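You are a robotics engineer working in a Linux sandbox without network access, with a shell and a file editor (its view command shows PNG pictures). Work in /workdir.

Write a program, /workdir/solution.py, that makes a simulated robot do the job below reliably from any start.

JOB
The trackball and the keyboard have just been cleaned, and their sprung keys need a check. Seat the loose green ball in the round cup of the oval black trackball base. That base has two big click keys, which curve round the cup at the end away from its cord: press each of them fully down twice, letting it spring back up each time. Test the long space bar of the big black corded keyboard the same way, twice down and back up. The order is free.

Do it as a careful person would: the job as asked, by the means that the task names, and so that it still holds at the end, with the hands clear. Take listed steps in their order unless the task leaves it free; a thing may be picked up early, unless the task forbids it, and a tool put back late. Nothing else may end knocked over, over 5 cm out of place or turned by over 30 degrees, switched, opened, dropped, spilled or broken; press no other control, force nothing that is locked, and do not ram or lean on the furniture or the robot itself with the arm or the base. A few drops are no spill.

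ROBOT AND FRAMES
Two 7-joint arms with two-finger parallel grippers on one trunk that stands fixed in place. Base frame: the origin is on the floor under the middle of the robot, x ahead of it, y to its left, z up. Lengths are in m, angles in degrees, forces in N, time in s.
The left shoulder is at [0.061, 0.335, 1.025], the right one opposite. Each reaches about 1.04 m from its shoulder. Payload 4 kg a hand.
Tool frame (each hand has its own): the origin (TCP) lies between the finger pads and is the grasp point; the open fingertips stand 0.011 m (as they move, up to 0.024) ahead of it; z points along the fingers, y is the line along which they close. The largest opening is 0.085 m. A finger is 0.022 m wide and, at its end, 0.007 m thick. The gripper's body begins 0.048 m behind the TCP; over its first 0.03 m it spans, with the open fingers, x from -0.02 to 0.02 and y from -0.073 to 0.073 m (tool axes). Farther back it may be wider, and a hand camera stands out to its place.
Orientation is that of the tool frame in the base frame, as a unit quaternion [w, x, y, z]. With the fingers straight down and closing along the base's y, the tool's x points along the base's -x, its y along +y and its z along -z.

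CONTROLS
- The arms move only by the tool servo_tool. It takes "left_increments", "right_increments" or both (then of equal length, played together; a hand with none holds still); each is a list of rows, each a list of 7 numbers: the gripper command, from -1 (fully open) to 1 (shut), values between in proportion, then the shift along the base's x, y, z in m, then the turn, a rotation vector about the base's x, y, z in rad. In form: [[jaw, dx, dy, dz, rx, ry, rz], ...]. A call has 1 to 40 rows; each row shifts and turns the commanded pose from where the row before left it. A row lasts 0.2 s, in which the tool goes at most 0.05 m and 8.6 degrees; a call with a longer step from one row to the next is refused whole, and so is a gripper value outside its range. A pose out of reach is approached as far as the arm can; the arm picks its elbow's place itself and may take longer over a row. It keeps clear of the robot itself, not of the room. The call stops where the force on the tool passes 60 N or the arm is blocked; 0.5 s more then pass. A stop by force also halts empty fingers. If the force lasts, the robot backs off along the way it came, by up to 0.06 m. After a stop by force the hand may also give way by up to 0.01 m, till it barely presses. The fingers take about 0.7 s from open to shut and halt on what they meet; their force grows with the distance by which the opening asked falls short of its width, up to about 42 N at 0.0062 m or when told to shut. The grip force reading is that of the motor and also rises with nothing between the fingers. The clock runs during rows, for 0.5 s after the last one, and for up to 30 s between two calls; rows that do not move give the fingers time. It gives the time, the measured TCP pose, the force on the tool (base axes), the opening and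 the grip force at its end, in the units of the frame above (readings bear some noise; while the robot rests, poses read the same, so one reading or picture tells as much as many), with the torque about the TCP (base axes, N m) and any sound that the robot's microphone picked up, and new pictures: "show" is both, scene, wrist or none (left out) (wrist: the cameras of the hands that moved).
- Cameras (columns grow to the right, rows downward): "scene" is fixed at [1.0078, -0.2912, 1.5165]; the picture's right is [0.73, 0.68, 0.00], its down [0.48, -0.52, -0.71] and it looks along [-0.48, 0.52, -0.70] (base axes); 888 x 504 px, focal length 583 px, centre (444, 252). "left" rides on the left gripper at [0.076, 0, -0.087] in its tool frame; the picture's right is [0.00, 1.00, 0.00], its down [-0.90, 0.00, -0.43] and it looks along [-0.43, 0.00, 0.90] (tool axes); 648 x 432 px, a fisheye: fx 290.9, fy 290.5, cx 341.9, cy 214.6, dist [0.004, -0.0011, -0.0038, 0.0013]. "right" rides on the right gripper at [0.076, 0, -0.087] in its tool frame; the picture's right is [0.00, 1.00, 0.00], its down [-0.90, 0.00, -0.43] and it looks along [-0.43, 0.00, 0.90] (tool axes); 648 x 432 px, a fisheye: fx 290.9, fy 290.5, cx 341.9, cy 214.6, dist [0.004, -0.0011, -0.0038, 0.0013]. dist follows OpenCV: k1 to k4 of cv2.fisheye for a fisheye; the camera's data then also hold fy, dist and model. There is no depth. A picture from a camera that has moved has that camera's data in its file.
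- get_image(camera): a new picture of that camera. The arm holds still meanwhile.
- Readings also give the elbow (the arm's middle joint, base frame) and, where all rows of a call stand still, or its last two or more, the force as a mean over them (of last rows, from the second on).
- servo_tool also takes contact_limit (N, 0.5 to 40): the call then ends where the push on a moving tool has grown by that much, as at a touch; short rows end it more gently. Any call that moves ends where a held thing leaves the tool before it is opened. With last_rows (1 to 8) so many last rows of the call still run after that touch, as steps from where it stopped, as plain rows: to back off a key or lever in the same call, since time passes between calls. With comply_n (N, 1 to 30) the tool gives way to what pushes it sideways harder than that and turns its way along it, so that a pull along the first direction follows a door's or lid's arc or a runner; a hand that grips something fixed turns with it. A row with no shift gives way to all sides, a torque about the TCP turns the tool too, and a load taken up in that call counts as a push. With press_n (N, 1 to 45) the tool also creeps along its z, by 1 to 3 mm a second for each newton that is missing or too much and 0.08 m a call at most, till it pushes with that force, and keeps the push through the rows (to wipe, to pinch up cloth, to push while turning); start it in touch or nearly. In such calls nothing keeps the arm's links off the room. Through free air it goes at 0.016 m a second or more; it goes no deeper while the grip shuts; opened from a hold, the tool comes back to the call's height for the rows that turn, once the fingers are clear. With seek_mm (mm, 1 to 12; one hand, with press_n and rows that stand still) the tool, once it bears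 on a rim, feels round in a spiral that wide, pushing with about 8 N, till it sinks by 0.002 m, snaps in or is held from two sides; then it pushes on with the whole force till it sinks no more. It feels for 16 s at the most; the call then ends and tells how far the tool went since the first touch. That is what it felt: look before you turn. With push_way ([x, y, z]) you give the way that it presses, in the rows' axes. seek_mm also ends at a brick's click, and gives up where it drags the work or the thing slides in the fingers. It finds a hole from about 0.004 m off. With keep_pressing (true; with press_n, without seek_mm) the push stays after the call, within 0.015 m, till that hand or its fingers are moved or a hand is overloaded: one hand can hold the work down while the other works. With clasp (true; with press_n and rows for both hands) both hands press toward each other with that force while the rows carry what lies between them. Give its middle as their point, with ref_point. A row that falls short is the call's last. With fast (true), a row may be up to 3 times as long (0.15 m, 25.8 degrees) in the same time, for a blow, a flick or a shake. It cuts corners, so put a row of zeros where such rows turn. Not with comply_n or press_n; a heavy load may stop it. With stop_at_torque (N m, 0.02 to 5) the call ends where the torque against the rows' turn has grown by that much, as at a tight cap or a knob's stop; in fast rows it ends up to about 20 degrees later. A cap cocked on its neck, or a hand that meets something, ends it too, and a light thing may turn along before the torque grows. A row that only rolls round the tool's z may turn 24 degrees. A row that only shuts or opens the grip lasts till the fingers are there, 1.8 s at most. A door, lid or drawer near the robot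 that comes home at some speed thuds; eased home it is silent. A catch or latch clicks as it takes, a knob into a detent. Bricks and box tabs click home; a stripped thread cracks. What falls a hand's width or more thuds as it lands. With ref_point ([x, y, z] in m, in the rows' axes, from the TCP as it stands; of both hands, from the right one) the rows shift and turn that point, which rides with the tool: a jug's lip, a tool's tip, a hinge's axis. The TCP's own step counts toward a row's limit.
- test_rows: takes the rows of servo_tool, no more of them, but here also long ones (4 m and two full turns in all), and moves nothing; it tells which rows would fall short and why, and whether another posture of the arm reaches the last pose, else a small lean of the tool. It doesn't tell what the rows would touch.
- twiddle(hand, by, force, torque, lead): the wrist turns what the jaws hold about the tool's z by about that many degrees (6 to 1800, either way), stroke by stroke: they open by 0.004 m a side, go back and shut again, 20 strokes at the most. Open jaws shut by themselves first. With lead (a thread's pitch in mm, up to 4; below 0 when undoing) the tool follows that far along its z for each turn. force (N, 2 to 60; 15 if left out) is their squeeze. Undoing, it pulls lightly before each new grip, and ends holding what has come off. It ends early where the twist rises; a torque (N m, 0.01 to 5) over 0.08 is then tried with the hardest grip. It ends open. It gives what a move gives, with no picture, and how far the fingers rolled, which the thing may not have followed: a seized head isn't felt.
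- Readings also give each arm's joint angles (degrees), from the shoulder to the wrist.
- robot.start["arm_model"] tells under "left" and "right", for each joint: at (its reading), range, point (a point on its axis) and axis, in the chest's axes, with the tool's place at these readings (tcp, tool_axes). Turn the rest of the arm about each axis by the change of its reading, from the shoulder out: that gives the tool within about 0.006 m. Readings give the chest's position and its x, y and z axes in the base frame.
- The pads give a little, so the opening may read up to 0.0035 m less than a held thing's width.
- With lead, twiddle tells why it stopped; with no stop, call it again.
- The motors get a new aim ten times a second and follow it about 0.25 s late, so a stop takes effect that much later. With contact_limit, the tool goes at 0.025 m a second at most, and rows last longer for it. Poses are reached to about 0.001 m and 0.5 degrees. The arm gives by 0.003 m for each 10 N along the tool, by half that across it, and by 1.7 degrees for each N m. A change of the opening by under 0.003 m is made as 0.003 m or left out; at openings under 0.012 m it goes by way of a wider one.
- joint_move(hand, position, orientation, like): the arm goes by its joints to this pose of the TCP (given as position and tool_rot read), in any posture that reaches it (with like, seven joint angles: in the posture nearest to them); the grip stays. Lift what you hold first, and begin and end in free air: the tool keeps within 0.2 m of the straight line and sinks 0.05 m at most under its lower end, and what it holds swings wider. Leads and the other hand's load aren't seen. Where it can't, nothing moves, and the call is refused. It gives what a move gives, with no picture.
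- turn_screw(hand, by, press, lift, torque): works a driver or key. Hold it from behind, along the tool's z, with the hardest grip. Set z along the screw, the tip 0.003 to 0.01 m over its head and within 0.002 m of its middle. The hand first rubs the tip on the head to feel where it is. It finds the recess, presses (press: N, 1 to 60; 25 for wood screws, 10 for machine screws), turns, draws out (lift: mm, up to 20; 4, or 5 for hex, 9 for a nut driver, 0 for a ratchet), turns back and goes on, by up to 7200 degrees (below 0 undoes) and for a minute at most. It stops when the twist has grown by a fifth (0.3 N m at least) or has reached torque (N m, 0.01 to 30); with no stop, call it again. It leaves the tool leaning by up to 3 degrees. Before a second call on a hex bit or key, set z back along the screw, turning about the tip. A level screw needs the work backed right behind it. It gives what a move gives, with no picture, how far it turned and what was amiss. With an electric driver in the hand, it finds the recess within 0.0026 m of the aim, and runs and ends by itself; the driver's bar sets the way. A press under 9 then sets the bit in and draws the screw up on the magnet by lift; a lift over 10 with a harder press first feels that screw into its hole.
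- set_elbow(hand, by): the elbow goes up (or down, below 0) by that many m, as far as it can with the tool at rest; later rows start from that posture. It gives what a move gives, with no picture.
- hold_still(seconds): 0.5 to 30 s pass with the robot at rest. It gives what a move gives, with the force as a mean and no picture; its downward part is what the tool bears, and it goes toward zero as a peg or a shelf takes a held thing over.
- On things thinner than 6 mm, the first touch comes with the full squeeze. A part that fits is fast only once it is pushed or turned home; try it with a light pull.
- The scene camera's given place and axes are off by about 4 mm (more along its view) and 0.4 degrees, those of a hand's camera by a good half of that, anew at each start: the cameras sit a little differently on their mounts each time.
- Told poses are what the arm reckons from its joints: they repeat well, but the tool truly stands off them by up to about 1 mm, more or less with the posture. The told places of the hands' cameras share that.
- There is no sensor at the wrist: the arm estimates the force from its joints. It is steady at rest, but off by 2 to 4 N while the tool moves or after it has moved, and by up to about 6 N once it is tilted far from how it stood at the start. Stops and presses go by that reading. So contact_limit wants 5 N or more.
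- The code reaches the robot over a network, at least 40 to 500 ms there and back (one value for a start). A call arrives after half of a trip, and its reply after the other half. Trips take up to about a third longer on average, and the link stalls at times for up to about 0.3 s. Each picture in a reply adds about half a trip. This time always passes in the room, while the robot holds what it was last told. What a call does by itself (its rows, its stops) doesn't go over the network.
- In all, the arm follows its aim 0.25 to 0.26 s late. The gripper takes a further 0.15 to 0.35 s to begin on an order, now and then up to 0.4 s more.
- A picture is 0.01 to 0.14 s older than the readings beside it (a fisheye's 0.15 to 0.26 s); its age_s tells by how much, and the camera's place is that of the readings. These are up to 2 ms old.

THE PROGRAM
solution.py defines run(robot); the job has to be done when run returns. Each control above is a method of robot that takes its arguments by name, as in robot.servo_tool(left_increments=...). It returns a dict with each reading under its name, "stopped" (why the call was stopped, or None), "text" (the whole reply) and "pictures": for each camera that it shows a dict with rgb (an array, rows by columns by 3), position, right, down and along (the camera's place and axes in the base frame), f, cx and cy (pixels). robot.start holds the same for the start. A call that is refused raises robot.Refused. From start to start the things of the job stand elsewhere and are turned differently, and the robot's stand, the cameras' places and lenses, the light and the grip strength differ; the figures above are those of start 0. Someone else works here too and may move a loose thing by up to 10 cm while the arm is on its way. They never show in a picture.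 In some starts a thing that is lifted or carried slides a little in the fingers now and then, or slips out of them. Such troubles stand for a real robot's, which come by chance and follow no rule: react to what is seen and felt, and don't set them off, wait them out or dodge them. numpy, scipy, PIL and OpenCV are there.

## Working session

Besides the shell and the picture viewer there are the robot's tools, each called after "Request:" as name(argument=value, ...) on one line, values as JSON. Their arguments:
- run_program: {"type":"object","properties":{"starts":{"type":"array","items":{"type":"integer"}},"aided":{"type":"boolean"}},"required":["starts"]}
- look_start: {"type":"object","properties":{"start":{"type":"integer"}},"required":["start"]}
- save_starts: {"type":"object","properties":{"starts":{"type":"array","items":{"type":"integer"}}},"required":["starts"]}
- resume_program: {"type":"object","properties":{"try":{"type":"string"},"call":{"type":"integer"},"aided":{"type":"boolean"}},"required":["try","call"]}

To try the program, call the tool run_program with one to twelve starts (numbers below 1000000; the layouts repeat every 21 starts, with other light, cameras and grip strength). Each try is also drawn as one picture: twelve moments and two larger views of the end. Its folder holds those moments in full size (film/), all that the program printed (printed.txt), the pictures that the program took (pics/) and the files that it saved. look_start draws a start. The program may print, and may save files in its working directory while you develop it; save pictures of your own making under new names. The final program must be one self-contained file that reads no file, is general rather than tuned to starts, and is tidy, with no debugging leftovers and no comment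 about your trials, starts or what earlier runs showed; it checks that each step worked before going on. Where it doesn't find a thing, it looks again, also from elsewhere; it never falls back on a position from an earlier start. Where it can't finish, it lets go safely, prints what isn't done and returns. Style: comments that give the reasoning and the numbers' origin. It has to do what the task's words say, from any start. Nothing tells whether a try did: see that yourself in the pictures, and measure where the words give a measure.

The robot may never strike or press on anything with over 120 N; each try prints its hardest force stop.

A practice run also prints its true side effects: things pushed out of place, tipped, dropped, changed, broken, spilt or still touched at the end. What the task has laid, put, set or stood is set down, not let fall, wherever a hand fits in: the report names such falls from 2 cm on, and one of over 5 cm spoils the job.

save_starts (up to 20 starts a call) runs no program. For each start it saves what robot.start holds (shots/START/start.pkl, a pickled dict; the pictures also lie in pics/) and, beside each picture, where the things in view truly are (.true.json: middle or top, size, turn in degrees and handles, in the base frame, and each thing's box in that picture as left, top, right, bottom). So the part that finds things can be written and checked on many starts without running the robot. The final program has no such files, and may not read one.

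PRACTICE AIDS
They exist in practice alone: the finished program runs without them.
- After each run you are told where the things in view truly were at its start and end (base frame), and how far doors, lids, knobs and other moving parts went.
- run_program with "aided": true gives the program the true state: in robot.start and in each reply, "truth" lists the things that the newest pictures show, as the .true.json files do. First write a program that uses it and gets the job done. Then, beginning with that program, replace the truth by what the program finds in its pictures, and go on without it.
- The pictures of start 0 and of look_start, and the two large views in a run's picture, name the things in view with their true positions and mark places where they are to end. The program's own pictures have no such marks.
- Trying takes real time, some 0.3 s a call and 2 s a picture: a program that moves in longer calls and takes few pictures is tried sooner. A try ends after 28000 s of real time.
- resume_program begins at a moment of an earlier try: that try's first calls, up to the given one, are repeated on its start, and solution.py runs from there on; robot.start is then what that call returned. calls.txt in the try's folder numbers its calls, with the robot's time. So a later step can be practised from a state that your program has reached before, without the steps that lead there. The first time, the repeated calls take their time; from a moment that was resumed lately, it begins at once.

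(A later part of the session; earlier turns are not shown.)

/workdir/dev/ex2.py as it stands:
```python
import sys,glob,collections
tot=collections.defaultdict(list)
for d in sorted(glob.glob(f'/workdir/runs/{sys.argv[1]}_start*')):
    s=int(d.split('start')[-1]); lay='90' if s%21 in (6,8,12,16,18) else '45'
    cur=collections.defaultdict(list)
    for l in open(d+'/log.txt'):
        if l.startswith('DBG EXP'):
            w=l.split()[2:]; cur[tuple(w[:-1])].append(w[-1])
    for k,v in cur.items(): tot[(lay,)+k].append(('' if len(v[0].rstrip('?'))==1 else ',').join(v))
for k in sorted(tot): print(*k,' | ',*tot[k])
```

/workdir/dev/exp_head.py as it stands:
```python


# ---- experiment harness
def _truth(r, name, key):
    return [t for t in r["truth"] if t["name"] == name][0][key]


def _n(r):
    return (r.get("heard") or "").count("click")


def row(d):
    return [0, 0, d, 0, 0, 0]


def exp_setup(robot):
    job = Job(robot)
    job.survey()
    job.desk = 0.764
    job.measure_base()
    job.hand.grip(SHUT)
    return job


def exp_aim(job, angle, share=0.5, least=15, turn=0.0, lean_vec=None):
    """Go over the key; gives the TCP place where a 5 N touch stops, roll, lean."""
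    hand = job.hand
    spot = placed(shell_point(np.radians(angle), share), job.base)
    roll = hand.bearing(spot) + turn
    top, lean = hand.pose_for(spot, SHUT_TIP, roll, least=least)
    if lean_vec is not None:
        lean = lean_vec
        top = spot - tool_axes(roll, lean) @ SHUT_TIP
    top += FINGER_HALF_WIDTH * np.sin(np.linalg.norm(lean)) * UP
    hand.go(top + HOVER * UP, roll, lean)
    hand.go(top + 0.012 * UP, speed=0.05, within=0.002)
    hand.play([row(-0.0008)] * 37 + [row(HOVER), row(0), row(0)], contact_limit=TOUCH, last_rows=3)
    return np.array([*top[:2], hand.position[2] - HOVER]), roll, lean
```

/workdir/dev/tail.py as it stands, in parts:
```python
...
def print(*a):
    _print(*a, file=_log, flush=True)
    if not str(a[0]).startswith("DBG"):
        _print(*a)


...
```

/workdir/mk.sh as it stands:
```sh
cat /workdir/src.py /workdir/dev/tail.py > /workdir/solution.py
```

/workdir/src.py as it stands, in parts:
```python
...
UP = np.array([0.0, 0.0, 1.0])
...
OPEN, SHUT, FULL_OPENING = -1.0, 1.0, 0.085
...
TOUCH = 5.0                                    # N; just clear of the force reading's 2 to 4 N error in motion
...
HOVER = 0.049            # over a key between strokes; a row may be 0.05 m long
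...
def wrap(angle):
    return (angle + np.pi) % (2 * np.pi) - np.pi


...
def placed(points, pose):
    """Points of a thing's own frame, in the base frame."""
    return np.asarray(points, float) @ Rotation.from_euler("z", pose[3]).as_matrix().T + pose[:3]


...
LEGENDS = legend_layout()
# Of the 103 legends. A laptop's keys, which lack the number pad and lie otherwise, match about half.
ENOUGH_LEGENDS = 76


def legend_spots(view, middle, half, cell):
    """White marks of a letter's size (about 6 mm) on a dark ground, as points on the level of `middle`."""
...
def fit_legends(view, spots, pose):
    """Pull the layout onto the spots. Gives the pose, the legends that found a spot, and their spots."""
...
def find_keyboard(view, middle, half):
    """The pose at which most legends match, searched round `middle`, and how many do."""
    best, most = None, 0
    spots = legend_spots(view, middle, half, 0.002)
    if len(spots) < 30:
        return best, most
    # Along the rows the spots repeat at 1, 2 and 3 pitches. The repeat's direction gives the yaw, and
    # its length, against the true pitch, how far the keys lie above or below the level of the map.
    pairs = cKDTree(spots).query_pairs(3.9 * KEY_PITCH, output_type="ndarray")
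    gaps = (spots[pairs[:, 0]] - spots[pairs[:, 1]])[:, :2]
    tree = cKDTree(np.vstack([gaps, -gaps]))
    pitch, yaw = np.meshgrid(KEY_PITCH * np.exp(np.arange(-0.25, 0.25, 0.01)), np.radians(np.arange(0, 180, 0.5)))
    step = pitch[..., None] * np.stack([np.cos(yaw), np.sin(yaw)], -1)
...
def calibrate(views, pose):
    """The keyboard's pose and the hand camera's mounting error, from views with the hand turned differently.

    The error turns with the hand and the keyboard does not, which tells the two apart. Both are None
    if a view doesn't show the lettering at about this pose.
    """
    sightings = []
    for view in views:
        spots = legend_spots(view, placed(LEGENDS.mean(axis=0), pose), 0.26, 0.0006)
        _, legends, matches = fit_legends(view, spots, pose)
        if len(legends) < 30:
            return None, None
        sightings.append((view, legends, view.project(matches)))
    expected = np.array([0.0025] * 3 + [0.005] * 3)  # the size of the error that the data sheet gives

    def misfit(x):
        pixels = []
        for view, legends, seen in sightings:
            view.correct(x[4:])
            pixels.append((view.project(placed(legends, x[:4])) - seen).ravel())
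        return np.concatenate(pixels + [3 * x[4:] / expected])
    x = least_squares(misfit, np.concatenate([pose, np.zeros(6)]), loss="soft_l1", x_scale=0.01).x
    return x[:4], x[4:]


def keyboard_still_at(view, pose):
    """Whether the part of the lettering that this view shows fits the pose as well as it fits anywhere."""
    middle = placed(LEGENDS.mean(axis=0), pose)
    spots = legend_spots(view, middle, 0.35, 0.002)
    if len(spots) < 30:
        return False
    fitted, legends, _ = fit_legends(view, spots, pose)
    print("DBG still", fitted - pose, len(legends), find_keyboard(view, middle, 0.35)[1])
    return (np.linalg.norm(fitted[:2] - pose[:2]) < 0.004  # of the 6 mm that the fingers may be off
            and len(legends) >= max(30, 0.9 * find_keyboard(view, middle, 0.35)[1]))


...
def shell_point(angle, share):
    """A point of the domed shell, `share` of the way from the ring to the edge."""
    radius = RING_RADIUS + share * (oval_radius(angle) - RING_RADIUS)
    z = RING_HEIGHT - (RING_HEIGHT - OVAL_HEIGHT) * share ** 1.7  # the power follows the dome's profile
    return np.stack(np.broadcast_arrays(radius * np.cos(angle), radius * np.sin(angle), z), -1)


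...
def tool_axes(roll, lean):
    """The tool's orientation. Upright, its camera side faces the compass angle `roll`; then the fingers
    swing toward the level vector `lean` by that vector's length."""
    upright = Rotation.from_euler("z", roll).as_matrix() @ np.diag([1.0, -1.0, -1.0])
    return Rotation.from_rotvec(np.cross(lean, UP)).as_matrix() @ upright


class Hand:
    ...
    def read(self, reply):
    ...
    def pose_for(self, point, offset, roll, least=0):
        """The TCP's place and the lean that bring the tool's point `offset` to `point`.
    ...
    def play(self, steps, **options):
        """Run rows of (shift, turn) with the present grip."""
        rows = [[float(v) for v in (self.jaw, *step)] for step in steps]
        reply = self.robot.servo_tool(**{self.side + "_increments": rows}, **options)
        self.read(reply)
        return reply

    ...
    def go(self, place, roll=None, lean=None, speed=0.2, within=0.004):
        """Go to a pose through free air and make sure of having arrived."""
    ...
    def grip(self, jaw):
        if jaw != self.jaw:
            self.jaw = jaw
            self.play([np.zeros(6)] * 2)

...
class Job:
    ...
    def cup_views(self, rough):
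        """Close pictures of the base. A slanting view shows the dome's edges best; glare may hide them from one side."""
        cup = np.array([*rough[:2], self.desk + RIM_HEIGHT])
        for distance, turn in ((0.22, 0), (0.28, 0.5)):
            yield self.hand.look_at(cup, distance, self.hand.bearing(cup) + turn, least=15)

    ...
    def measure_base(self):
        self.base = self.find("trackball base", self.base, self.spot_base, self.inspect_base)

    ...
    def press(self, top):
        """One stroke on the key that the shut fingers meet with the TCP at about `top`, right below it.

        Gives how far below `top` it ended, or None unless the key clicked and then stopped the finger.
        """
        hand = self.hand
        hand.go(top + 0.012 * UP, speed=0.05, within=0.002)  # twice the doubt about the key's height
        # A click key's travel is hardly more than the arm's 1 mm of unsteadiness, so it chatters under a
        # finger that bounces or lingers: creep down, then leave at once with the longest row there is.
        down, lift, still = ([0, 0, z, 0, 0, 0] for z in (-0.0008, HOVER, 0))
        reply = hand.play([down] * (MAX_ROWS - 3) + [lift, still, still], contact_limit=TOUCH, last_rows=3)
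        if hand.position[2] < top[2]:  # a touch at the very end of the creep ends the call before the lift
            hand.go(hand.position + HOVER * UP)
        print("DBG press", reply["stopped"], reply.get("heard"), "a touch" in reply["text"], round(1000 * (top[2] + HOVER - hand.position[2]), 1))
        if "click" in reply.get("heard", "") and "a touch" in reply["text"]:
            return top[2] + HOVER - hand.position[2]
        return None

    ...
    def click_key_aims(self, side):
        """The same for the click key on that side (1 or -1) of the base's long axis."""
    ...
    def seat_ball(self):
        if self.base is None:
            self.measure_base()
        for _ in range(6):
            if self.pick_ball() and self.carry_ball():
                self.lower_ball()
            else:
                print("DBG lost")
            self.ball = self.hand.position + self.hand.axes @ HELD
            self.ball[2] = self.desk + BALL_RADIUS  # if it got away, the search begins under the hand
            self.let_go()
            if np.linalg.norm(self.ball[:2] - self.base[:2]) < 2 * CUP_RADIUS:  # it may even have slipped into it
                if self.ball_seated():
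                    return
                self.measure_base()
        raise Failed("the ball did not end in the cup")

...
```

```bash
cd /workdir && cat > dev/exp11.py <<'EOF'


def aim_single(job, angle, turn):
    hand = job.hand
    job.measure_base()
    hand.grip(OPEN)
    bearing = hand.bearing(job.base)
    downhill = job.base[3] + angle - bearing
    spot = placed(shell_point(angle, 0.45 + 0.3 * max(0, -np.cos(downhill))), job.base)
    roll = bearing + wrap(2 * (downhill + turn)) / 2
    top, lean = hand.pose_for(spot, np.array([0, 0, 0.011]), roll, least=15)
    y = tool_axes(roll, lean)[:, 1]
    sign = -1 if y[2] > 0 else 1
    while abs(y[2]) < 0.27:
        lean = lean - 0.02 * sign * y * [1, 1, 0]
        y = tool_axes(roll, lean)[:, 1]
    top = spot - tool_axes(roll, lean) @ [0, sign * 0.046, 0.011] + 0.004 * UP
    hand.go(top + HOVER * UP, roll, lean)
    return top


def run(robot):
    job = exp_setup(robot)
    hand = job.hand
    rng = np.random.default_rng(int(abs(hand.position[0]) * 1e4))
    for rep in range(2):
        for side in (1, -1):
            for name in ("shut", "one0", "one90"):
                try:
                    top = next(job.click_key_aims(side)) if name == "shut" else aim_single(job, side * np.radians(140), 0 if name == "one0" else np.pi / 2)
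                    depth = job.press(top)
                except Failed as t:
                    print("DBG fail", name, t)
                    continue
                if depth is None:
                    print("DBG miss", side, name)
                    continue
                low = top - depth * UP
                print("DBG AIM", side, name, round(depth * 1000, 1), np.degrees([hand.roll - hand.bearing(top), np.linalg.norm(hand.lean)]).round())
                for _ in range(20):
                    hand.go(low + (0.005 + rng.uniform(0, 0.0016)) * UP, speed=0.12, within=0.002)
                    r = hand.play([row(-0.0008)] * 25 + [row(HOVER), row(0), row(0)], contact_limit=TOUCH, last_rows=3)
                    print("DBG EXP", side, name, "%d%s" % (_n(r), "" if "a touch" in r["text"] else "?"))
EOF
cat src.py dev/exp_head.py dev/exp11.py dev/tail.py > solution.py
```

```text
(no output)
```

Request:
run_program(starts=[5,18,19,35], aided=true)

```text
start 5: the program ran to its end; ended at 1625 s after 592 calls; force stops 0; side effects: none; picture: runs/033_start5/film.png
truly, at the start (base frame, m): trackball ball middle [0.484, 0.282, 0.791], turned -170.0 degrees; trackball cup top [0.888, 0.137, 0.775], turned -45.0 degrees; right click key middle [0.877, 0.091, 0.783], slid to -0.0 (shut 0.0, open 0.001); left click key middle [0.841, 0.138, 0.783], slid to -0.0 (shut 0.0, open 0.001); space key middle [0.487, 0.395, 0.788], slid to -0.0 (shut 0.0, open 0.004); second alt key middle [0.536, 0.343, 0.788], slid to -0.0 (shut 0.0, open 0.004); letter m key middle [0.525, 0.382, 0.789], slid to -0.0 (shut 0.0, open 0.004); letter n key middle [0.512, 0.396, 0.789], slid to -0.0 (shut 0.0, open 0.004); comma key middle [0.538, 0.368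, 0.789], slid to -0.0 (shut 0.0, open 0.004); function key middle [0.552, 0.326, 0.788], slid to -0.0 (shut 0.0, open 0.004); letter b key middle [0.499, 0.41, 0.789], slid to -0.0 (shut 0.0, open 0.004); dot key middle [0.552, 0.355, 0.789], slid to -0.0 (shut 0.0, open 0.004); letter v key middle [0.486, 0.424, 0.789], slid to -0.0 (shut 0.0, open 0.004); slash key middle [0.565, 0.341, 0.789], slid to -0.0 (shut 0.0, open 0.004); letter j key middle [0.533, 0.402, 0.79], slid to -0.0 (shut 0.0, open 0.004); letter k key middle [0.546, 0.389, 0.79], slid to -0.0 (shut 0.0, open 0.004)
truly, at the end (base frame, m): trackball cup top [0.894, 0.137, 0.775], turned -44.0 degrees; right click key middle [0.885, 0.092, 0.783], slid to -0.0 (shut 0.0, open 0.001); left click key middle [0.847, 0.137, 0.783], slid to -0.0 (shut 0.0, open 0.001); space key middle [0.488, 0.394, 0.788], slid to -0.0 (shut 0.0, open 0.004); row seven pad one middle [0.957, 0.04, 0.778], slid to -0.0 (shut 0.0, open 0.002); wrist rest middle [0.779, 0.047, 0.769], turned -52.0 degrees; row seven pad two middle [0.971, 0.021, 0.778], slid to -0.0 (shut 0.0, open 0.002); row six pad one middle [0.98, 0.057, 0.778], slid to -0.0 (shut 0.0, open 0.002); trackball base middle [0.904, 0.145, 0.78], turned -51.0 degrees; row seven pad three middle [0.985, 0.001, 0.778], slid to -0.0 (shut 0.0, open 0.002); row six pad two middle [0.994, 0.037, 0.778], slid to -0.0 (shut 0.0, open 0.002); row five pad one middle [1.003, 0.073, 0.778], slid to -0.0 (shut 0.0, open 0.002); row six pad three middle [1.008, 0.018, 0.778], slid to -0.0 (shut 0.0, open 0.002); row seven pad four middle [0.999, -0.019, 0.778], slid to -0.0 (shut 0.0, open 0.002); row five pad two middle [1.017, 0.054, 0.778], slid to -0.0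 (shut 0.0, open 0.002); row six pad four middle [1.022, -0.002, 0.778], slid to -0.0 (shut 0.0, open 0.002)
truly, parts that move: right click key slides from 0 (shut) to 1 (open) mm: -0 at the start, -0 to 1.2 on the way, -0 at the end; left click key slides from 0 (shut) to 1 (open) mm: -0 at the start, -0 to -0 on the way, -0 at the end; space key slides from 0 (shut) to 4 (open) mm: -0 at the start, -0 to -0 on the way, -0 at the end; second alt key slides from 0 (shut) to 4 (open) mm: -0 at the start, -0 to -0 on the way, -0 at the end; letter m key slides from 0 (shut) to 4 (open) mm: -0 at the start, -0 to -0 on the way, -0 at the end; letter n key slides from 0 (shut) to 4 (open) mm: -0 at the start, -0 to -0 on the way, -0 at the end; comma key slides from 0 (shut) to 4 (open) mm: -0 at the start, -0 to -0 on the way, -0 at the end; function key slides from 0 (shut) to 4 (open) mm: -0 at the start, -0 to -0 on the way, -0 at the end

start 18: the program ran to its end; ended at 1566 s after 576 calls; force stops 0; side effects: none; picture: runs/033_start18/film.png
truly, at the start (base frame, m): trackball ball middle [0.499, 0.078, 0.791], turned 71.0 degrees; trackball cup top [0.674, -0.531, 0.775], turned -90.0 degrees; right click key middle [0.635, -0.556, 0.783], slid to -0.0 (shut 0.0, open 0.001); left click key middle [0.642, -0.498, 0.783], slid to -0.0 (shut 0.0, open 0.001); space key middle [0.574, -0.065, 0.788], slid to -0.0 (shut 0.0, open 0.004); letter b key middle [0.593, -0.063, 0.789], slid to -0.0 (shut 0.0, open 0.004); letter n key middle [0.592, -0.082, 0.789], slid to -0.0 (shut 0.0, open 0.004); letter v key middle [0.593, -0.044, 0.789], slid to -0.0 (shut 0.0, open 0.004); letter m key middle [0.592, -0.101, 0.789], slid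 to -0.0 (shut 0.0, open 0.004); letter c key middle [0.594, -0.025, 0.789], slid to -0.0 (shut 0.0, open 0.004); letter h key middle [0.612, -0.073, 0.79], slid to -0.0 (shut 0.0, open 0.004); letter g key middle [0.612, -0.054, 0.79], slid to -0.0 (shut 0.0, open 0.004); letter j key middle [0.611, -0.092, 0.79], slid to -0.0 (shut 0.0, open 0.004); letter f key middle [0.613, -0.035, 0.79], slid to -0.0 (shut 0.0, open 0.004); comma key middle [0.591, -0.12, 0.789], slid to -0.0 (shut 0.0, open 0.004); letter x key middle [0.594, -0.006, 0.789], slid to -0.0 (shut 0.0, open 0.004)
truly, at the end (base frame, m): trackball ball middle [0.499, 0.078, 0.791], turned 71.0 degrees; trackball cup top [0.68, -0.532, 0.775], turned -90.0 degrees; right click key middle [0.641, -0.557, 0.783], slid to -0.0 (shut 0.0, open 0.001); left click key middle [0.647, -0.499, 0.783], slid to -0.0 (shut 0.0, open 0.001); space key middle [0.574, -0.065, 0.788], slid to -0.0 (shut 0.0, open 0.004); trackball base middle [0.692, -0.534, 0.78], turned -97.0 degrees; row seven pad one middle [0.655, -0.648, 0.778], slid to -0.0 (shut 0.0, open 0.002); row six pad one middle [0.683, -0.653, 0.778], slid to -0.0 (shut 0.0, open 0.002); row five pad one middle [0.711, -0.657, 0.778], slid to -0.0 (shut 0.0, open 0.002); row seven pad two middle [0.651, -0.672, 0.778], slid to -0.0 (shut 0.0, open 0.002); wrist rest middle [0.534, -0.516, 0.769], turned -97.0 degrees; row six pad two middle [0.679, -0.677, 0.778], slid to -0.0 (shut 0.0, open 0.002); row four pad one middle [0.739, -0.662, 0.778], slid to -0.0 (shut 0.0, open 0.002); row five pad two middle [0.707, -0.681, 0.778], slid to -0.0 (shut 0.0, open 0.002); row seven pad three middle [0.647, -0.696, 0.778], slid to -0.0 (shut 0.0,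 open 0.002); row six pad three middle [0.675, -0.701, 0.778], slid to -0.0 (shut 0.0, open 0.002)
truly, parts that move: right click key slides from 0 (shut) to 1 (open) mm: -0 at the start, -0 to -0 on the way, -0 at the end; left click key slides from 0 (shut) to 1 (open) mm: -0 at the start, -0 to -0 on the way, -0 at the end; space key slides from 0 (shut) to 4 (open) mm: -0 at the start, -0 to -0 on the way, -0 at the end; letter b key slides from 0 (shut) to 4 (open) mm: -0 at the start, -0 to -0 on the way, -0 at the end; letter n key slides from 0 (shut) to 4 (open) mm: -0 at the start, -0 to -0 on the way, -0 at the end; letter v key slides from 0 (shut) to 4 (open) mm: -0 at the start, -0 to -0 on the way, -0 at the end; letter m key slides from 0 (shut) to 4 (open) mm: -0 at the start, -0 to -0 on the way, -0 at the end; letter c key slides from 0 (shut) to 4 (open) mm: -0 at the start, -0 to -0 on the way, -0 at the end

start 19: the program ran to its end; ended at 1551 s after 558 calls; force stops 0; side effects: none; picture: runs/033_start19/film.png
truly, at the start (base frame, m): trackball ball middle [0.376, 0.48, 0.791], turned -175.0 degrees; trackball cup top [0.923, 0.101, 0.775], turned -45.0 degrees; right click key middle [0.913, 0.056, 0.783], slid to -0.0 (shut 0.0, open 0.001); left click key middle [0.877, 0.102, 0.783], slid to -0.0 (shut 0.0, open 0.001); space key middle [0.522, 0.36, 0.788], slid to -0.0 (shut 0.0, open 0.004); letter x key middle [0.495, 0.416, 0.789], slid to -0.0 (shut 0.0, open 0.004); alt key middle [0.473, 0.412, 0.788], slid to -0.0 (shut 0.0, open 0.004); letter c key middle [0.508, 0.402, 0.789], slid to -0.0 (shut 0.0, open 0.004); letter z key middle [0.482, 0.43, 0.789], slid to -0.0 (shut 0.0, open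 0.004); letter d key middle [0.515, 0.422, 0.79], slid to -0.0 (shut 0.0, open 0.004); letter s key middle [0.502, 0.436, 0.79], slid to -0.0 (shut 0.0, open 0.004); system key middle [0.457, 0.429, 0.788], slid to -0.0 (shut 0.0, open 0.004); letter v key middle [0.521, 0.388, 0.789], slid to -0.0 (shut 0.0, open 0.004); letter f key middle [0.529, 0.408, 0.79], slid to -0.0 (shut 0.0, open 0.004); letter a key middle [0.489, 0.45, 0.79], slid to -0.0 (shut 0.0, open 0.004); letter e key middle [0.526, 0.439, 0.791], slid to -0.0 (shut 0.0, open 0.004)
truly, at the end (base frame, m): trackball ball middle [0.377, 0.479, 0.791], turned -175.0 degrees; trackball cup top [0.93, 0.102, 0.775], turned -44.0 degrees; right click key middle [0.921, 0.057, 0.783], slid to -0.0 (shut 0.0, open 0.001); left click key middle [0.884, 0.102, 0.783], slid to -0.0 (shut 0.0, open 0.001); space key middle [0.523, 0.359, 0.788], slid to -0.0 (shut 0.0, open 0.004); wrist rest middle [0.814, 0.012, 0.769], turned -52.0 degrees; row seven pad one middle [0.992, 0.005, 0.778], slid to -0.0 (shut 0.0, open 0.002); row seven pad two middle [1.006, -0.015, 0.778], slid to -0.0 (shut 0.0, open 0.002); trackball base middle [0.94, 0.111, 0.78], turned -51.0 degrees; row six pad one middle [1.015, 0.022, 0.778], slid to -0.0 (shut 0.0, open 0.002); row seven pad three middle [1.021, -0.034, 0.778], slid to -0.0 (shut 0.0, open 0.002); row six pad two middle [1.029, 0.002, 0.778], slid to -0.0 (shut 0.0, open 0.002); row five pad one middle [1.038, 0.038, 0.778], slid to -0.0 (shut 0.0, open 0.002); row six pad three middle [1.044, -0.018, 0.778], slid to -0.0 (shut 0.0, open 0.002); row seven pad four middle [1.035, -0.054, 0.778], slid to -0.0 (shut 0.0, open 0.002); row five pad two middle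 [1.052, 0.018, 0.778], slid to -0.0 (shut 0.0, open 0.002)
truly, parts that move: right click key slides from 0 (shut) to 1 (open) mm: -0 at the start, -0 to 1.2 on the way, -0 at the end; left click key slides from 0 (shut) to 1 (open) mm: -0 at the start, -0 to -0 on the way, -0 at the end; space key slides from 0 (shut) to 4 (open) mm: -0 at the start, -0 to -0 on the way, -0 at the end; letter x key slides from 0 (shut) to 4 (open) mm: -0 at the start, -0 to -0 on the way, -0 at the end; alt key slides from 0 (shut) to 4 (open) mm: -0 at the start, -0 to -0 on the way, -0 at the end; letter c key slides from 0 (shut) to 4 (open) mm: -0 at the start, -0 to -0 on the way, -0 at the end; letter z key slides from 0 (shut) to 4 (open) mm: -0 at the start, -0 to -0 on the way, -0 at the end; letter d key slides from 0 (shut) to 4 (open) mm: -0 at the start, -0 to -0 on the way, -0 at the end

start 35: the program ran to its end; ended at 1184 s after 464 calls; force stops 0; side effects: none; picture: runs/033_start35/film.png
truly, at the start (base frame, m): trackball ball middle [0.382, 0.447, 0.791], turned -129.0 degrees; trackball cup top [0.923, 0.172, 0.775], turned -45.0 degrees; right click key middle [0.913, 0.127, 0.783], slid to -0.0 (shut 0.0, open 0.001); left click key middle [0.877, 0.173, 0.783], slid to -0.0 (shut 0.0, open 0.001); space key middle [0.522, 0.43, 0.788], slid to -0.0 (shut 0.0, open 0.004); alt key middle [0.473, 0.482, 0.788], slid to -0.0 (shut 0.0, open 0.004); letter c key middle [0.508, 0.473, 0.789], slid to -0.0 (shut 0.0, open 0.004); letter v key middle [0.521, 0.459, 0.789], slid to -0.0 (shut 0.0, open 0.004); letter x key middle [0.495, 0.487, 0.789], slid to -0.0 (shut 0.0, open 0.004); letter b key middle [0.535, 0.445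, 0.789], slid to -0.0 (shut 0.0, open 0.004); letter z key middle [0.482, 0.5, 0.789], slid to -0.0 (shut 0.0, open 0.004); letter f key middle [0.529, 0.479, 0.79], slid to -0.0 (shut 0.0, open 0.004); system key middle [0.457, 0.499, 0.788], slid to -0.0 (shut 0.0, open 0.004); letter d key middle [0.516, 0.493, 0.79], slid to -0.0 (shut 0.0, open 0.004); letter n key middle [0.548, 0.431, 0.789], slid to -0.0 (shut 0.0, open 0.004); letter g key middle [0.542, 0.465, 0.79], slid to -0.0 (shut 0.0, open 0.004)
truly, at the end (base frame, m): trackball ball middle [0.383, 0.446, 0.791], turned -129.0 degrees; trackball cup top [0.929, 0.173, 0.775], turned -44.0 degrees; right click key middle [0.919, 0.127, 0.783], slid to -0.0 (shut 0.0, open 0.001); left click key middle [0.882, 0.173, 0.783], slid to -0.0 (shut 0.0, open 0.001); space key middle [0.523, 0.43, 0.788], slid to -0.0 (shut 0.0, open 0.004); row seven pad one middle [0.992, 0.075, 0.778], slid to -0.0 (shut 0.0, open 0.002); wrist rest middle [0.814, 0.083, 0.769], turned -52.0 degrees; row seven pad two middle [1.006, 0.056, 0.778], slid to -0.0 (shut 0.0, open 0.002); trackball base middle [0.939, 0.181, 0.78], turned -51.0 degrees; row six pad one middle [1.015, 0.092, 0.778], slid to -0.0 (shut 0.0, open 0.002); row seven pad three middle [1.021, 0.036, 0.778], slid to -0.0 (shut 0.0, open 0.002); row six pad two middle [1.029, 0.072, 0.778], slid to -0.0 (shut 0.0, open 0.002); row five pad one middle [1.038, 0.108, 0.778], slid to -0.0 (shut 0.0, open 0.002); row six pad three middle [1.043, 0.052, 0.778], slid to -0.0 (shut 0.0, open 0.002); row seven pad four middle [1.035, 0.016, 0.778], slid to -0.0 (shut 0.0, open 0.002); row five pad two middle [1.052, 0.089, 0.778], slid to -0.0 (shut 0.0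, open 0.002)
truly, parts that move: right click key slides from 0 (shut) to 1 (open) mm: -0 at the start, -0 to 1.2 on the way, -0 at the end; left click key slides from 0 (shut) to 1 (open) mm: -0 at the start, -0 to -0 on the way, -0 at the end; space key slides from 0 (shut) to 4 (open) mm: -0 at the start, -0 to -0 on the way, -0 at the end; alt key slides from 0 (shut) to 4 (open) mm: -0 at the start, -0 to -0 on the way, -0 at the end; letter c key slides from 0 (shut) to 4 (open) mm: -0 at the start, -0 to -0 on the way, -0 at the end; letter v key slides from 0 (shut) to 4 (open) mm: -0 at the start, -0 to -0 on the way, -0 at the end; letter x key slides from 0 (shut) to 4 (open) mm: -0 at the start, -0 to -0 on the way, -0 at the end; letter b key slides from 0 (shut) to 4 (open) mm: -0 at the start, -0 to -0 on the way, -0 at the end
```

```bash
cd /workdir && python3 dev/ex2.py 033; grep -h "DBG AIM\|DBG miss\|DBG fail" runs/033_start{5,35}/log.txt | cut -c1-100
```

```text
45 -1 one0  |  1111311111111111112112100111112011300100 00000000000000001000 1111111111111111111111311111411111111311
45 -1 one90  |  1111111111113111111111131121112111122111 1111211211111211111111111111111111111111 1111111111111111111100001101011101011110
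45 -1 shut  |  1111111111111111112211111111111111111111 1111111111111111111111111111111111111111 1111111111111111111111111111111111111111
45 1 one0  |  2121121111111121121111111111111111111111 1111112122112122121122111122212121111111 1111111111111111111121211211111211111111
45 1 one90  |  43433333434434433444 3334433244423234223324342223333312423244
45 1 shut  |  1112111111111111111111111111111111121211 1111111111111111111111111111113111111111 1111111111111111111111121111121111111122
90 -1 one0  |  1111111122111211122211111211112111121111
90 -1 one90  |  1112111111121111121111112111111112211111
90 -1 shut  |  2111112111112111111112111122111122111111
90 1 one0  |  1111111111111111111111111111111111211111
90 1 one90  |  1111111111112111111111111111111111111111
90 1 shut  |  1111111111111111111211111111111111111112
DBG AIM 1 shut 3.5 [14. 18.]
DBG AIM 1 one0 5.0 [17. 25.]
DBG AIM 1 one90 4.8 [-77.  20.]
DBG AIM -1 shut 0.6 [-85.  30.]
DBG AIM -1 one0 3.4 [-85.  32.]
DBG AIM -1 one90 1.0 [ 9. 34.]
DBG AIM 1 shut 3.8 [12. 19.]
DBG AIM 1 one0 4.3 [16. 25.]
DBG AIM 1 one90 5.1 [-77.  21.]
DBG AIM -1 shut 0.9 [-84.  31.]
DBG AIM -1 one0 4.6 [-86.  32.]
DBG AIM -1 one90 4.5 [ 8. 35.]
DBG AIM 1 shut 4.9 [11. 22.]
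DBG AIM 1 one0 8.0 [12. 28.]
DBG fail one90 the left hand fell short of [0.901 0.173 0.866]
DBG AIM -1 shut 0.9 [93. 34.]
DBG fail one0 the left hand fell short of [0.947 0.116 0.879]
DBG AIM -1 one90 1.4 [ 5. 38.]
DBG AIM 1 shut 5.2 [ 9. 22.]
DBG AIM 1 one0 5.9 [14. 28.]
DBG fail one90 the left hand fell short of [0.903 0.173 0.865]
DBG AIM -1 shut 1.8 [-86.  34.]
DBG AIM -1 one0 9.5 [-86.  37.]
DBG AIM -1 one90 2.6 [ 6. 39.]
```

```bash
cd /workdir && cp src.py dev/src_before_final.py && python3 - <<'EOF'
import re
s = open('src.py').read()
old = """        spots = legend_spots(view, placed(LEGENDS.mean(axis=0), pose), 0.26, 0.0006)
        _, legends, matches = fit_legends(view, spots, pose)
"""
new = """        spots = legend_spots(view, placed(LEGENDS.mean(axis=0), pose), 0.26, 0.0006)
        if len(spots) < FEW_LEGENDS:
            return None, None
        _, legends, matches = fit_legends(view, spots, pose)
"""
assert old in s
s = s.replace(old, new)
s = s.replace("ENOUGH_LEGENDS = 76\n", "ENOUGH_LEGENDS = 76\nFEW_LEGENDS = 30  # over two rows of letters; fewer don't pin down a pose that is roughly known\n")
s = s.replace("if len(spots) < 30:", "if len(spots) < FEW_LEGENDS:").replace("if len(legends) < 30:", "if len(legends) < FEW_LEGENDS:")
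s = s.replace("len(legends) >= max(30, 0.9", "len(legends) >= max(FEW_LEGENDS, 0.9")
open('src.py', 'w').write(s)
EOF
cat > final.sh <<'EOF'
python3 - <<'PY'
s = open('/workdir/src.py').read()
s = s.replace('''            else:
                print("DBG lost")
''', '')
s = ''.join(l for l in s.splitlines(True) if 'print("DBG' not in l)
open('/workdir/solution.py', 'w').write(s)
PY
EOF
sh final.sh; grep -n "DBG\|FEW_LEG\|print(" solution.py; python3 -m pyflakes solution.py 2>&1 | head; python3 -c "import solution"; awk 'length>120{print FILENAME":"FNR": "length}' solution.py; wc -l solution.py; grep -niE "trial|\bstart [0-9]|\btries\b|\brun [0-9]|earlier|tested|experiment|open\(" solution.py
python3 - <<'EOF'
import ast,re
s=open('/workdir/solution.py').read()
t=ast.parse(s)
names=set()
for n in ast.walk(t):
    if isinstance(n,(ast.FunctionDef,ast.ClassDef)): names.add(n.name)
    elif isinstance(n,ast.Name) and isinstance(n.ctx,ast.Store): names.add(n.id)
    elif isinstance(n,ast.Attribute) and isinstance(n.ctx,ast.Store): names.add(n.attr)
    elif isinstance(n,ast.alias): names.add((n.asname or n.name).split('.')[0])
print([n for n in names if len(re.findall(r'\b'+n+r'\b',s))<2])
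EOF
```

```text
159:FEW_LEGENDS = 30  # over two rows of letters; fewer don't pin down a pose that is roughly known
189:    if len(spots) < FEW_LEGENDS:
233:        if len(spots) < FEW_LEGENDS:
236:        if len(legends) < FEW_LEGENDS:
255:    if len(spots) < FEW_LEGENDS:
259:            and len(legends) >= max(FEW_LEGENDS, 0.9 * find_keyboard(view, middle, 0.35)[1]))
517:            print(f"the {self.side} arm keeps its posture: {trouble}")
926:        print(f"NOT DONE: the whole job: {trouble}")
936:            print(f"done: {name}")
938:            print(f"NOT DONE: {name}: {trouble}")
python3.13: No module named pyflakes
solution.py:682: 121
938 solution.py
[]
```

```bash
cd /workdir && python3 - <<'EOF'
s = open('src.py').read()
old = '''        """Close pictures of the base. A slanting view shows the dome's edges best; glare may hide them from one side."""'''
new = '''        """Close pictures of the base. A slanting view shows the dome's edges best; glare may hide them in one."""'''
assert old in s
s = s.replace(old, new)
old = '''        if "click" in reply.get("heard", "") and "a touch" in reply["text"]:'''
new = '''        if "click" in (reply.get("heard") or "") and "a touch" in reply["text"]:'''
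assert old in s
s = s.replace(old, new)
open('src.py', 'w').write(s)
EOF
sh final.sh; awk 'length>120{print FILENAME":"FNR": "length}' solution.py; python3 -c "import solution"; diff src.py solution.py | grep -c '^<'; diff src.py solution.py | grep '^[<>]' | grep -v DBG; sed -n 695,770p solution.py; sed -n 862,938p solution.py
```

```text
14
<             else:
        self.base = self.find("trackball base", self.base, self.spot_base, self.inspect_base)

    # ---- the keys

    def press(self, top):
        """One stroke on the key that the shut fingers meet with the TCP at about `top`, right below it.

        Gives how far below `top` it ended, or None unless the key clicked and then stopped the finger.
        """
        hand = self.hand
        hand.go(top + 0.012 * UP, speed=0.05, within=0.002)  # twice the doubt about the key's height
        # A click key's travel is hardly more than the arm's 1 mm of unsteadiness, so it chatters under a
        # finger that bounces or lingers: creep down, then leave at once with the longest row there is.
        down, lift, still = ([0, 0, z, 0, 0, 0] for z in (-0.0008, HOVER, 0))
        reply = hand.play([down] * (MAX_ROWS - 3) + [lift, still, still], contact_limit=TOUCH, last_rows=3)
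        if hand.position[2] < top[2]:  # a touch at the very end of the creep ends the call before the lift
            hand.go(hand.position + HOVER * UP)
        if "click" in (reply.get("heard") or "") and "a touch" in reply["text"]:
            return top[2] + HOVER - hand.position[2]
        return None

    def press_twice(self, aims):
        """Two good strokes, going on to the next aim after a miss. Gives the depth of the last.

        The finger leaves the key altogether after each; a key that stuck down would not click again.
        """
        strokes_done = 0
        for top in aims:
            while (depth := self.press(top)) is not None:
                strokes_done += 1
                if strokes_done == 2:
                    return depth
        raise Failed(f"only {strokes_done} of the 2 strokes could be confirmed")

    def space_bar_aims(self):
        """Each time anew: measure the keyboard, bring the shut fingers over the bar, give the TCP's place on it."""
        hand = self.hand
        for along in (0, 0.015, -0.015):  # near the middle, where the long bar doesn't tilt
            hand.grip(OPEN)
            self.keyboard = self.find("keyboard", self.keyboard, self.spot_keyboard, self.inspect_keyboard)
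            hand.grip(SHUT)
            # The last view left the fingers closing across the bar, where they are 14 mm thick. Set 3 mm toward
            # its free front edge, they may be 6 mm off before they graze the next row of keys.
            top, lean = hand.pose_for(placed([along, -0.003, 0], self.keyboard), SHUT_TIP, hand.roll)
            hand.go(top + HOVER * UP, lean=lean)
            # Should it have been moved meanwhile, the stroke would meet other keys: look once more.
            if keyboard_still_at(hand.view(), self.keyboard):
                yield top

    def test_space_bar(self):
        too_high = self.press_twice(self.space_bar_aims()) - SPACE_TRAVEL
        # Views from above can't tell a low keyboard from a low camera, but the touch does.
        self.desk -= too_high
        self.hand.camera_error[:3] += too_high * FINGERS_IN_CAMERA

    def click_key_aims(self, side):
        """The same for the click key on that side (1 or -1) of the base's long axis."""
        hand = self.hand
        for angle in side * np.radians([140, 150, 130]):  # from the cord; a key spans 90 to 180, some 35 mm wide
            self.measure_base()
            hand.grip(SHUT)
            # Fingertips that skid make the key chatter. They hold best with their width along its slope, and
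            # about halfway out; on a key that faces the arm, farther out, where it is as steep as they lean.
            bearing = hand.bearing(self.base)
            downhill = self.base[3] + angle - bearing
            spot = placed(shell_point(angle, 0.45 + 0.3 * max(0, -np.cos(downhill))), self.base)
            roll = bearing + wrap(2 * downhill) / 2  # the nearer of the two rolls, half a turn apart
            top, lean = hand.pose_for(spot, SHUT_TIP, roll, least=15)
            top += 0.004 * UP  # they land flat, or on a corner up to 9 mm sooner
            hand.go(top + HOVER * UP, roll, lean)
            yield top

    def test_click_key(self, side):
        self.press_twice(self.click_key_aims(side))

    # ---- the ball
        if pose is None or np.linalg.norm(pose[:2] - self.base[:2]) > 0.008:
            self.measure_base()
        return self.carry_to(self.seat(), high) or self.holding()  # over the cup, any hold will do

    def set_down(self, depth):
        """Lower the held ball, by `depth` at most, till it or the fingertips touch; then ease the grip."""
        hand = self.hand
        hand.glide(hand.position - depth * UP, speed=0.01, contact_limit=TOUCH)
        if self.holding():
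            hand.go(hand.position + 0.0015 * UP)  # unload the fingers, lest they drag what they stand on
        hand.grip(1 - 2 * (2 * BALL_RADIUS + 0.012) / FULL_OPENING)  # 6 mm a side: they still fence the ball in

    def lower_ball(self):
        # The cup is too narrow for the fingers. They land on its rim with the ball already 15 mm down
        # in it, and it slides home over the last centimetre.
        hand, roll = self.hand, self.hand.bearing(self.seat())
        place, lean = hand.pose_for(self.seat(), HELD, roll)
        if not hand.glide(place + 0.025 * UP, roll, lean, speed=0.025, contact_limit=TOUCH + 2) and self.holding():
            self.set_down(0.028)

    def let_go(self):
        """Leave the hand empty, open and over the things, without letting the ball fall."""
        if self.holding():
            self.set_down(self.hand.position[2] - self.desk)
        self.rise()
        self.hand.grip(OPEN)

    def ball_seated(self):
        """Whether a close picture shows the base, wherever it stands now, with the ball down in its cup."""
        level = self.seat()[2]
        for view in self.cup_views(self.base):
            for middle, _ in find_balls(view):
                ball = view.at_height(middle, level)
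                pose = self.base_at(view, [ball]) if abs(middle[2] - level) < 0.025 else None  # by its size
                # The cup leaves the ball 1.5 mm of play; perched anywhere else it would be 2 cm off or more.
                if pose is not None and np.linalg.norm(ball[:2] - pose[:2]) < 0.006:
                    return True
        return False

    def seat_ball(self):
        if self.base is None:
            self.measure_base()
        for _ in range(6):
            if self.pick_ball() and self.carry_ball():
                self.lower_ball()
            self.ball = self.hand.position + self.hand.axes @ HELD
            self.ball[2] = self.desk + BALL_RADIUS  # if it got away, the search begins under the hand
            self.let_go()
            if np.linalg.norm(self.ball[:2] - self.base[:2]) < 2 * CUP_RADIUS:  # it may even have slipped into it
                if self.ball_seated():
                    return
                self.measure_base()
        raise Failed("the ball did not end in the cup")

    def finish(self):
        self.let_go()
        self.hand.park()


def run(robot):
    job = Job(robot)
    try:
        job.survey()
    except (Failed, robot.Refused) as trouble:
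        print(f"NOT DONE: the whole job: {trouble}")
        return
    steps = {"space bar pressed twice": job.test_space_bar,
             "left click key pressed twice": lambda: job.test_click_key(1),
             "right click key pressed twice": lambda: job.test_click_key(-1),
             "ball seated": job.seat_ball,
             "hands clear": job.finish}
    for name, step in steps.items():
        try:
            step()
            print(f"done: {name}")
        except (Failed, robot.Refused) as trouble:
            print(f"NOT DONE: {name}: {trouble}")
```

Request:
run_program(starts=[110,111,113,114,116,117,118,119,121,122,123,125])

```text
start 110: the program ran to its end; ended at 140 s after 65 calls; force stops 0; side effects: none; picture: runs/034_start110/film.png
truly, at the start (base frame, m): trackball ball middle [0.484, 0.281, 0.791], turned -170.0 degrees; trackball cup top [0.888, 0.136, 0.775], turned -45.0 degrees; right click key middle [0.878, 0.091, 0.783], slid to -0.0 (shut 0.0, open 0.001); left click key middle [0.842, 0.137, 0.783], slid to -0.0 (shut 0.0, open 0.001); space key middle [0.487, 0.395, 0.788], slid to -0.0 (shut 0.0, open 0.004); letter b key middle [0.499, 0.41, 0.789], slid to -0.0 (shut 0.0, open 0.004); letter n key middle [0.512, 0.396, 0.789], slid to -0.0 (shut 0.0, open 0.004); letter v key middle [0.486, 0.424, 0.789], slid to -0.0 (shut 0.0, open 0.004); letter h key middle [0.52, 0.416, 0.79], slid to -0.0 (shut 0.0, open 0.004); letter g key middle [0.507, 0.43, 0.79], slid to -0.0 (shut 0.0, open 0.004); letter m key middle [0.525, 0.382, 0.789], slid to -0.0 (shut 0.0, open 0.004); letter j key middle [0.533, 0.402, 0.79], slid to -0.0 (shut 0.0, open 0.004); letter f key middle [0.493, 0.444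, 0.79], slid to -0.0 (shut 0.0, open 0.004); letter c key middle [0.473, 0.437, 0.789], slid to -0.0 (shut 0.0, open 0.004); letter y key middle [0.53, 0.433, 0.791], slid to -0.0 (shut 0.0, open 0.004); letter u key middle [0.543, 0.419, 0.791], slid to -0.0 (shut 0.0, open 0.004)
truly, at the end (base frame, m): trackball ball middle [0.887, 0.137, 0.802], turned 157.0 degrees; trackball cup top [0.888, 0.136, 0.775], turned -44.0 degrees; right click key middle [0.878, 0.091, 0.783], slid to -0.0 (shut 0.0, open 0.001); left click key middle [0.842, 0.136, 0.783], slid to -0.0 (shut 0.0, open 0.001); space key middle [0.487, 0.395, 0.788], slid to -0.0 (shut 0.0, open 0.004); control key middle [0.405, 0.481, 0.788], slid to -0.0 (shut 0.0, open 0.004); shift key middle [0.426, 0.487, 0.789], slid to -0.0 (shut 0.0, open 0.004); system key middle [0.421, 0.464, 0.788], slid to -0.0 (shut 0.0, open 0.004); caps key middle [0.436, 0.504, 0.79], slid to -0.0 (shut 0.0, open 0.004); alt key middle [0.438, 0.447, 0.788], slid to -0.0 (shut 0.0, open 0.004); tab key middle [0.448, 0.519, 0.791], slid to -0.0 (shut 0.0, open 0.004); letter z key middle [0.447, 0.465, 0.789], slid to -0.0 (shut 0.0, open 0.004); letter a key middle [0.454, 0.485, 0.79], slid to -0.0 (shut 0.0, open 0.004); backtick key middle [0.459, 0.536, 0.792], slid to -0.0 (shut 0.0, open 0.004); letter q key middle [0.465, 0.502, 0.791], slid to -0.0 (shut 0.0, open 0.004); letter x key middle [0.46, 0.451, 0.789], slid to -0.0 (shut 0.0, open 0.004)
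truly, parts that move: right click key slides from 0 (shut) to 1 (open) mm: -0 at the start, -0 to -0 on the way, -0 at the end; left click key slides from 0 (shut) to 1 (open) mm: -0 at the start, -0 to -0 on the way, -0 at the end; space key slides from 0 (shut) to 4 (open) mm: -0 at the start, -0 to -0 on the way, -0 at the end; letter b key slides from 0 (shut) to 4 (open) mm: -0 at the start, -0 to -0 on the way, -0 at the end; letter n key slides from 0 (shut) to 4 (open) mm: -0 at the start, -0 to -0 on the way, -0 at the end; letter v key slides from 0 (shut) to 4 (open) mm: -0 at the start, -0 to -0 on the way, -0 at the end; letter h key slides from 0 (shut) to 4 (open) mm: -0 at the start, -0 to -0 on the way, -0 at the end; letter g key slides from 0 (shut) to 4 (open) mm: -0 at the start, -0 to -0 on the way, -0 at the end
done: space bar pressed twice
done: left click key pressed twice
done: right click key pressed twice
done: ball seated
done: hands clear

start 111: the program ran to its end; ended at 155 s after 65 calls; force stops 0; side effects: none; picture: runs/034_start111/film.png
truly, at the start (base frame, m): trackball ball middle [0.492, -0.135, 0.791], turned 124.0 degrees; trackball cup top [0.674, -0.532, 0.775], turned -90.0 degrees; right click key middle [0.635, -0.556, 0.783], slid to -0.0 (shut 0.0, open 0.001); left click key middle [0.642, -0.498, 0.783], slid to -0.0 (shut 0.0, open 0.001); space key middle [0.574, -0.065, 0.788], slid to -0.0 (shut 0.0, open 0.004); wrist rest middle [0.533, -0.516, 0.769], turned -97.0 degrees; alt key middle [0.575, 0.006, 0.788], slid to -0.0 (shut 0.0, open 0.004); row seven pad one middle [0.655, -0.648, 0.778], slid to -0.0 (shut 0.0, open 0.002); system key middle [0.576, 0.03, 0.788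], slid to -0.0 (shut 0.0, open 0.004); row seven pad two middle [0.651, -0.672, 0.778], slid to -0.0 (shut 0.0, open 0.002); control key middle [0.577, 0.054, 0.788], slid to -0.0 (shut 0.0, open 0.004); letter c key middle [0.594, -0.025, 0.789], slid to -0.0 (shut 0.0, open 0.004); letter v key middle [0.593, -0.044, 0.789], slid to -0.0 (shut 0.0, open 0.004); letter x key middle [0.594, -0.006, 0.789], slid to -0.0 (shut 0.0, open 0.004); row seven pad three middle [0.647, -0.696, 0.778], slid to -0.0 (shut 0.0, open 0.002); letter b key middle [0.593, -0.063, 0.789], slid to -0.0 (shut 0.0, open 0.004)
truly, at the end (base frame, m): trackball ball middle [0.673, -0.531, 0.802], turned 86.0 degrees; trackball cup top [0.674, -0.532, 0.775], turned -90.0 degrees; right click key middle [0.635, -0.556, 0.783], slid to -0.0 (shut 0.0, open 0.001); left click key middle [0.642, -0.498, 0.783], slid to -0.0 (shut 0.0, open 0.001); space key middle [0.574, -0.065, 0.788], slid to -0.0 (shut 0.0, open 0.004); memory key middle [0.428, 0.504, 0.721], slid to -0.0 (shut 0.0, open 0.001); preset four key middle [0.428, 0.519, 0.721], slid to -0.0 (shut 0.0, open 0.001); preset three key middle [0.428, 0.535, 0.721], slid to -0.0 (shut 0.0, open 0.001); wrist rest middle [0.533, -0.516, 0.769], turned -97.0 degrees; preset two key middle [0.428, 0.55, 0.721], slid to -0.0 (shut 0.0, open 0.001); preset one key middle [0.428, 0.566, 0.721], slid to -0.0 (shut 0.0, open 0.001); desk down key middle [0.428, 0.581, 0.721], slid to -0.0 (shut 0.0, open 0.001); desk up key middle [0.428, 0.597, 0.721], slid to -0.0 (shut 0.0, open 0.001); silver laptop lid middle [0.096, -0.782, 0.877], turned to 106.0 degrees (shut 0.0, open 125.0); keypad enter key middle [0.576, -0.354, 0.788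], slid to -0.0 (shut 0.0, open 0.004); keypad dot key middle [0.566, -0.334, 0.788], slid to -0.0 (shut 0.0, open 0.004)
truly, parts that move: right click key slides from 0 (shut) to 1 (open) mm: -0 at the start, -0 to -0 on the way, -0 at the end; left click key slides from 0 (shut) to 1 (open) mm: -0 at the start, -0 to -0 on the way, -0 at the end; space key slides from 0 (shut) to 4 (open) mm: -0 at the start, -0 to -0 on the way, -0 at the end; alt key slides from 0 (shut) to 4 (open) mm: -0 at the start, -0 to -0 on the way, -0 at the end; row seven pad one slides from 0 (shut) to 2 (open) mm: -0 at the start, -0 to -0 on the way, -0 at the end; system key slides from 0 (shut) to 4 (open) mm: -0 at the start, -0 to -0 on the way, -0 at the end; row seven pad two slides from 0 (shut) to 2 (open) mm: -0 at the start, -0 to -0 on the way, -0 at the end; control key slides from 0 (shut) to 4 (open) mm: -0 at the start, -0 to -0 on the way, -0 at the end
done: space bar pressed twice
done: left click key pressed twice
done: right click key pressed twice
done: ball seated
done: hands clear

start 113: the program ran to its end; ended at 155 s after 65 calls; force stops 0; side effects: none; picture: runs/034_start113/film.png
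truly, at the start (base frame, m): trackball ball middle [0.491, 0.154, 0.791], turned -110.0 degrees; trackball cup top [0.674, -0.532, 0.775], turned -90.0 degrees; right click key middle [0.635, -0.556, 0.783], slid to -0.0 (shut 0.0, open 0.001); left click key middle [0.642, -0.498, 0.783], slid to -0.0 (shut 0.0, open 0.001); space key middle [0.574, -0.065, 0.788], slid to -0.0 (shut 0.0, open 0.004); wrist rest middle [0.533, -0.516, 0.769], turned -97.0 degrees; keypad enter key middle [0.576, -0.354, 0.788], slid to -0.0 (shut 0.0, open 0.004); keypad dot key middle [0.566, -0.334, 0.788], slid to -0.0 (shut 0.0, open 0.004); keypad three key middle [0.585, -0.335, 0.789], slid to -0.0 (shut 0.0, open 0.004); keypad zero key middle [0.567, -0.306, 0.788], slid to -0.0 (shut 0.0, open 0.004); keypad plus key middle [0.614, -0.355, 0.791], slid to -0.0 (shut 0.0, open 0.004); keypad two key middle [0.586, -0.316, 0.789], slid to -0.0 (shut 0.0, open 0.004); keypad six key middle [0.605, -0.335, 0.79], slid to -0.0 (shut 0.0, open 0.004); keypad five key middle [0.605, -0.316, 0.79], slid to -0.0 (shut 0.0, open 0.004); keypad one key middle [0.586, -0.297, 0.789], slid to -0.0 (shut 0.0, open 0.004); keypad nine key middle [0.624, -0.336, 0.791], slid to -0.0 (shut 0.0, open 0.004)
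truly, at the end (base frame, m): trackball ball middle [0.674, -0.533, 0.802], turned -176.0 degrees; trackball cup top [0.674, -0.532, 0.775], turned -90.0 degrees; right click key middle [0.635, -0.557, 0.783], slid to -0.0 (shut 0.0, open 0.001); left click key middle [0.642, -0.499, 0.783], slid to -0.0 (shut 0.0, open 0.001); space key middle [0.574, -0.065, 0.788], slid to -0.0 (shut 0.0, open 0.004); memory key middle [0.428, 0.504, 0.721], slid to -0.0 (shut 0.0, open 0.001); preset four key middle [0.428, 0.519, 0.721], slid to -0.0 (shut 0.0, open 0.001); wrist rest middle [0.533, -0.516, 0.769], turned -97.0 degrees; preset three key middle [0.428, 0.535, 0.721], slid to -0.0 (shut 0.0, open 0.001); preset two key middle [0.428, 0.55, 0.721], slid to -0.0 (shut 0.0, open 0.001); preset one key middle [0.428, 0.566, 0.721], slid to -0.0 (shut 0.0, open 0.001); desk down key middle [0.428, 0.581, 0.721], slid to -0.0 (shut 0.0, open 0.001); desk up key middle [0.428, 0.597, 0.721], slid to -0.0 (shut 0.0, open 0.001); silver laptop lid middle [0.096, -0.782, 0.877], turned to 106.0 degrees (shut 0.0, open 125.0); keypad enter key middle [0.576, -0.354, 0.788], slid to -0.0 (shut 0.0, open 0.004); keypad dot key middle [0.566, -0.334, 0.788], slid to -0.0 (shut 0.0, open 0.004)
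truly, parts that move: right click key slides from 0 (shut) to 1 (open) mm: -0 at the start, -0 to -0 on the way, -0 at the end; left click key slides from 0 (shut) to 1 (open) mm: -0 at the start, -0 to -0 on the way, -0 at the end; space key slides from 0 (shut) to 4 (open) mm: -0 at the start, -0 to -0 on the way, -0 at the end; keypad enter key slides from 0 (shut) to 4 (open) mm: -0 at the start, -0 to -0 on the way, -0 at the end; keypad dot key slides from 0 (shut) to 4 (open) mm: -0 at the start, -0 to -0 on the way, -0 at the end; keypad three key slides from 0 (shut) to 4 (open) mm: -0 at the start, -0 to -0 on the way, -0 at the end; keypad zero key slides from 0 (shut) to 4 (open) mm: -0 at the start, -0 to -0 on the way, -0 at the end; keypad plus key slides from 0 (shut) to 4 (open) mm: -0 at the start, -0 to -0 on the way, -0 at the end
done: space bar pressed twice
done: left click key pressed twice
done: right click key pressed twice
done: ball seated
done: hands clear

start 114: the program ran to its end; ended at 148 s after 65 calls; force stops 0; side effects: none; picture: runs/034_start114/film.png
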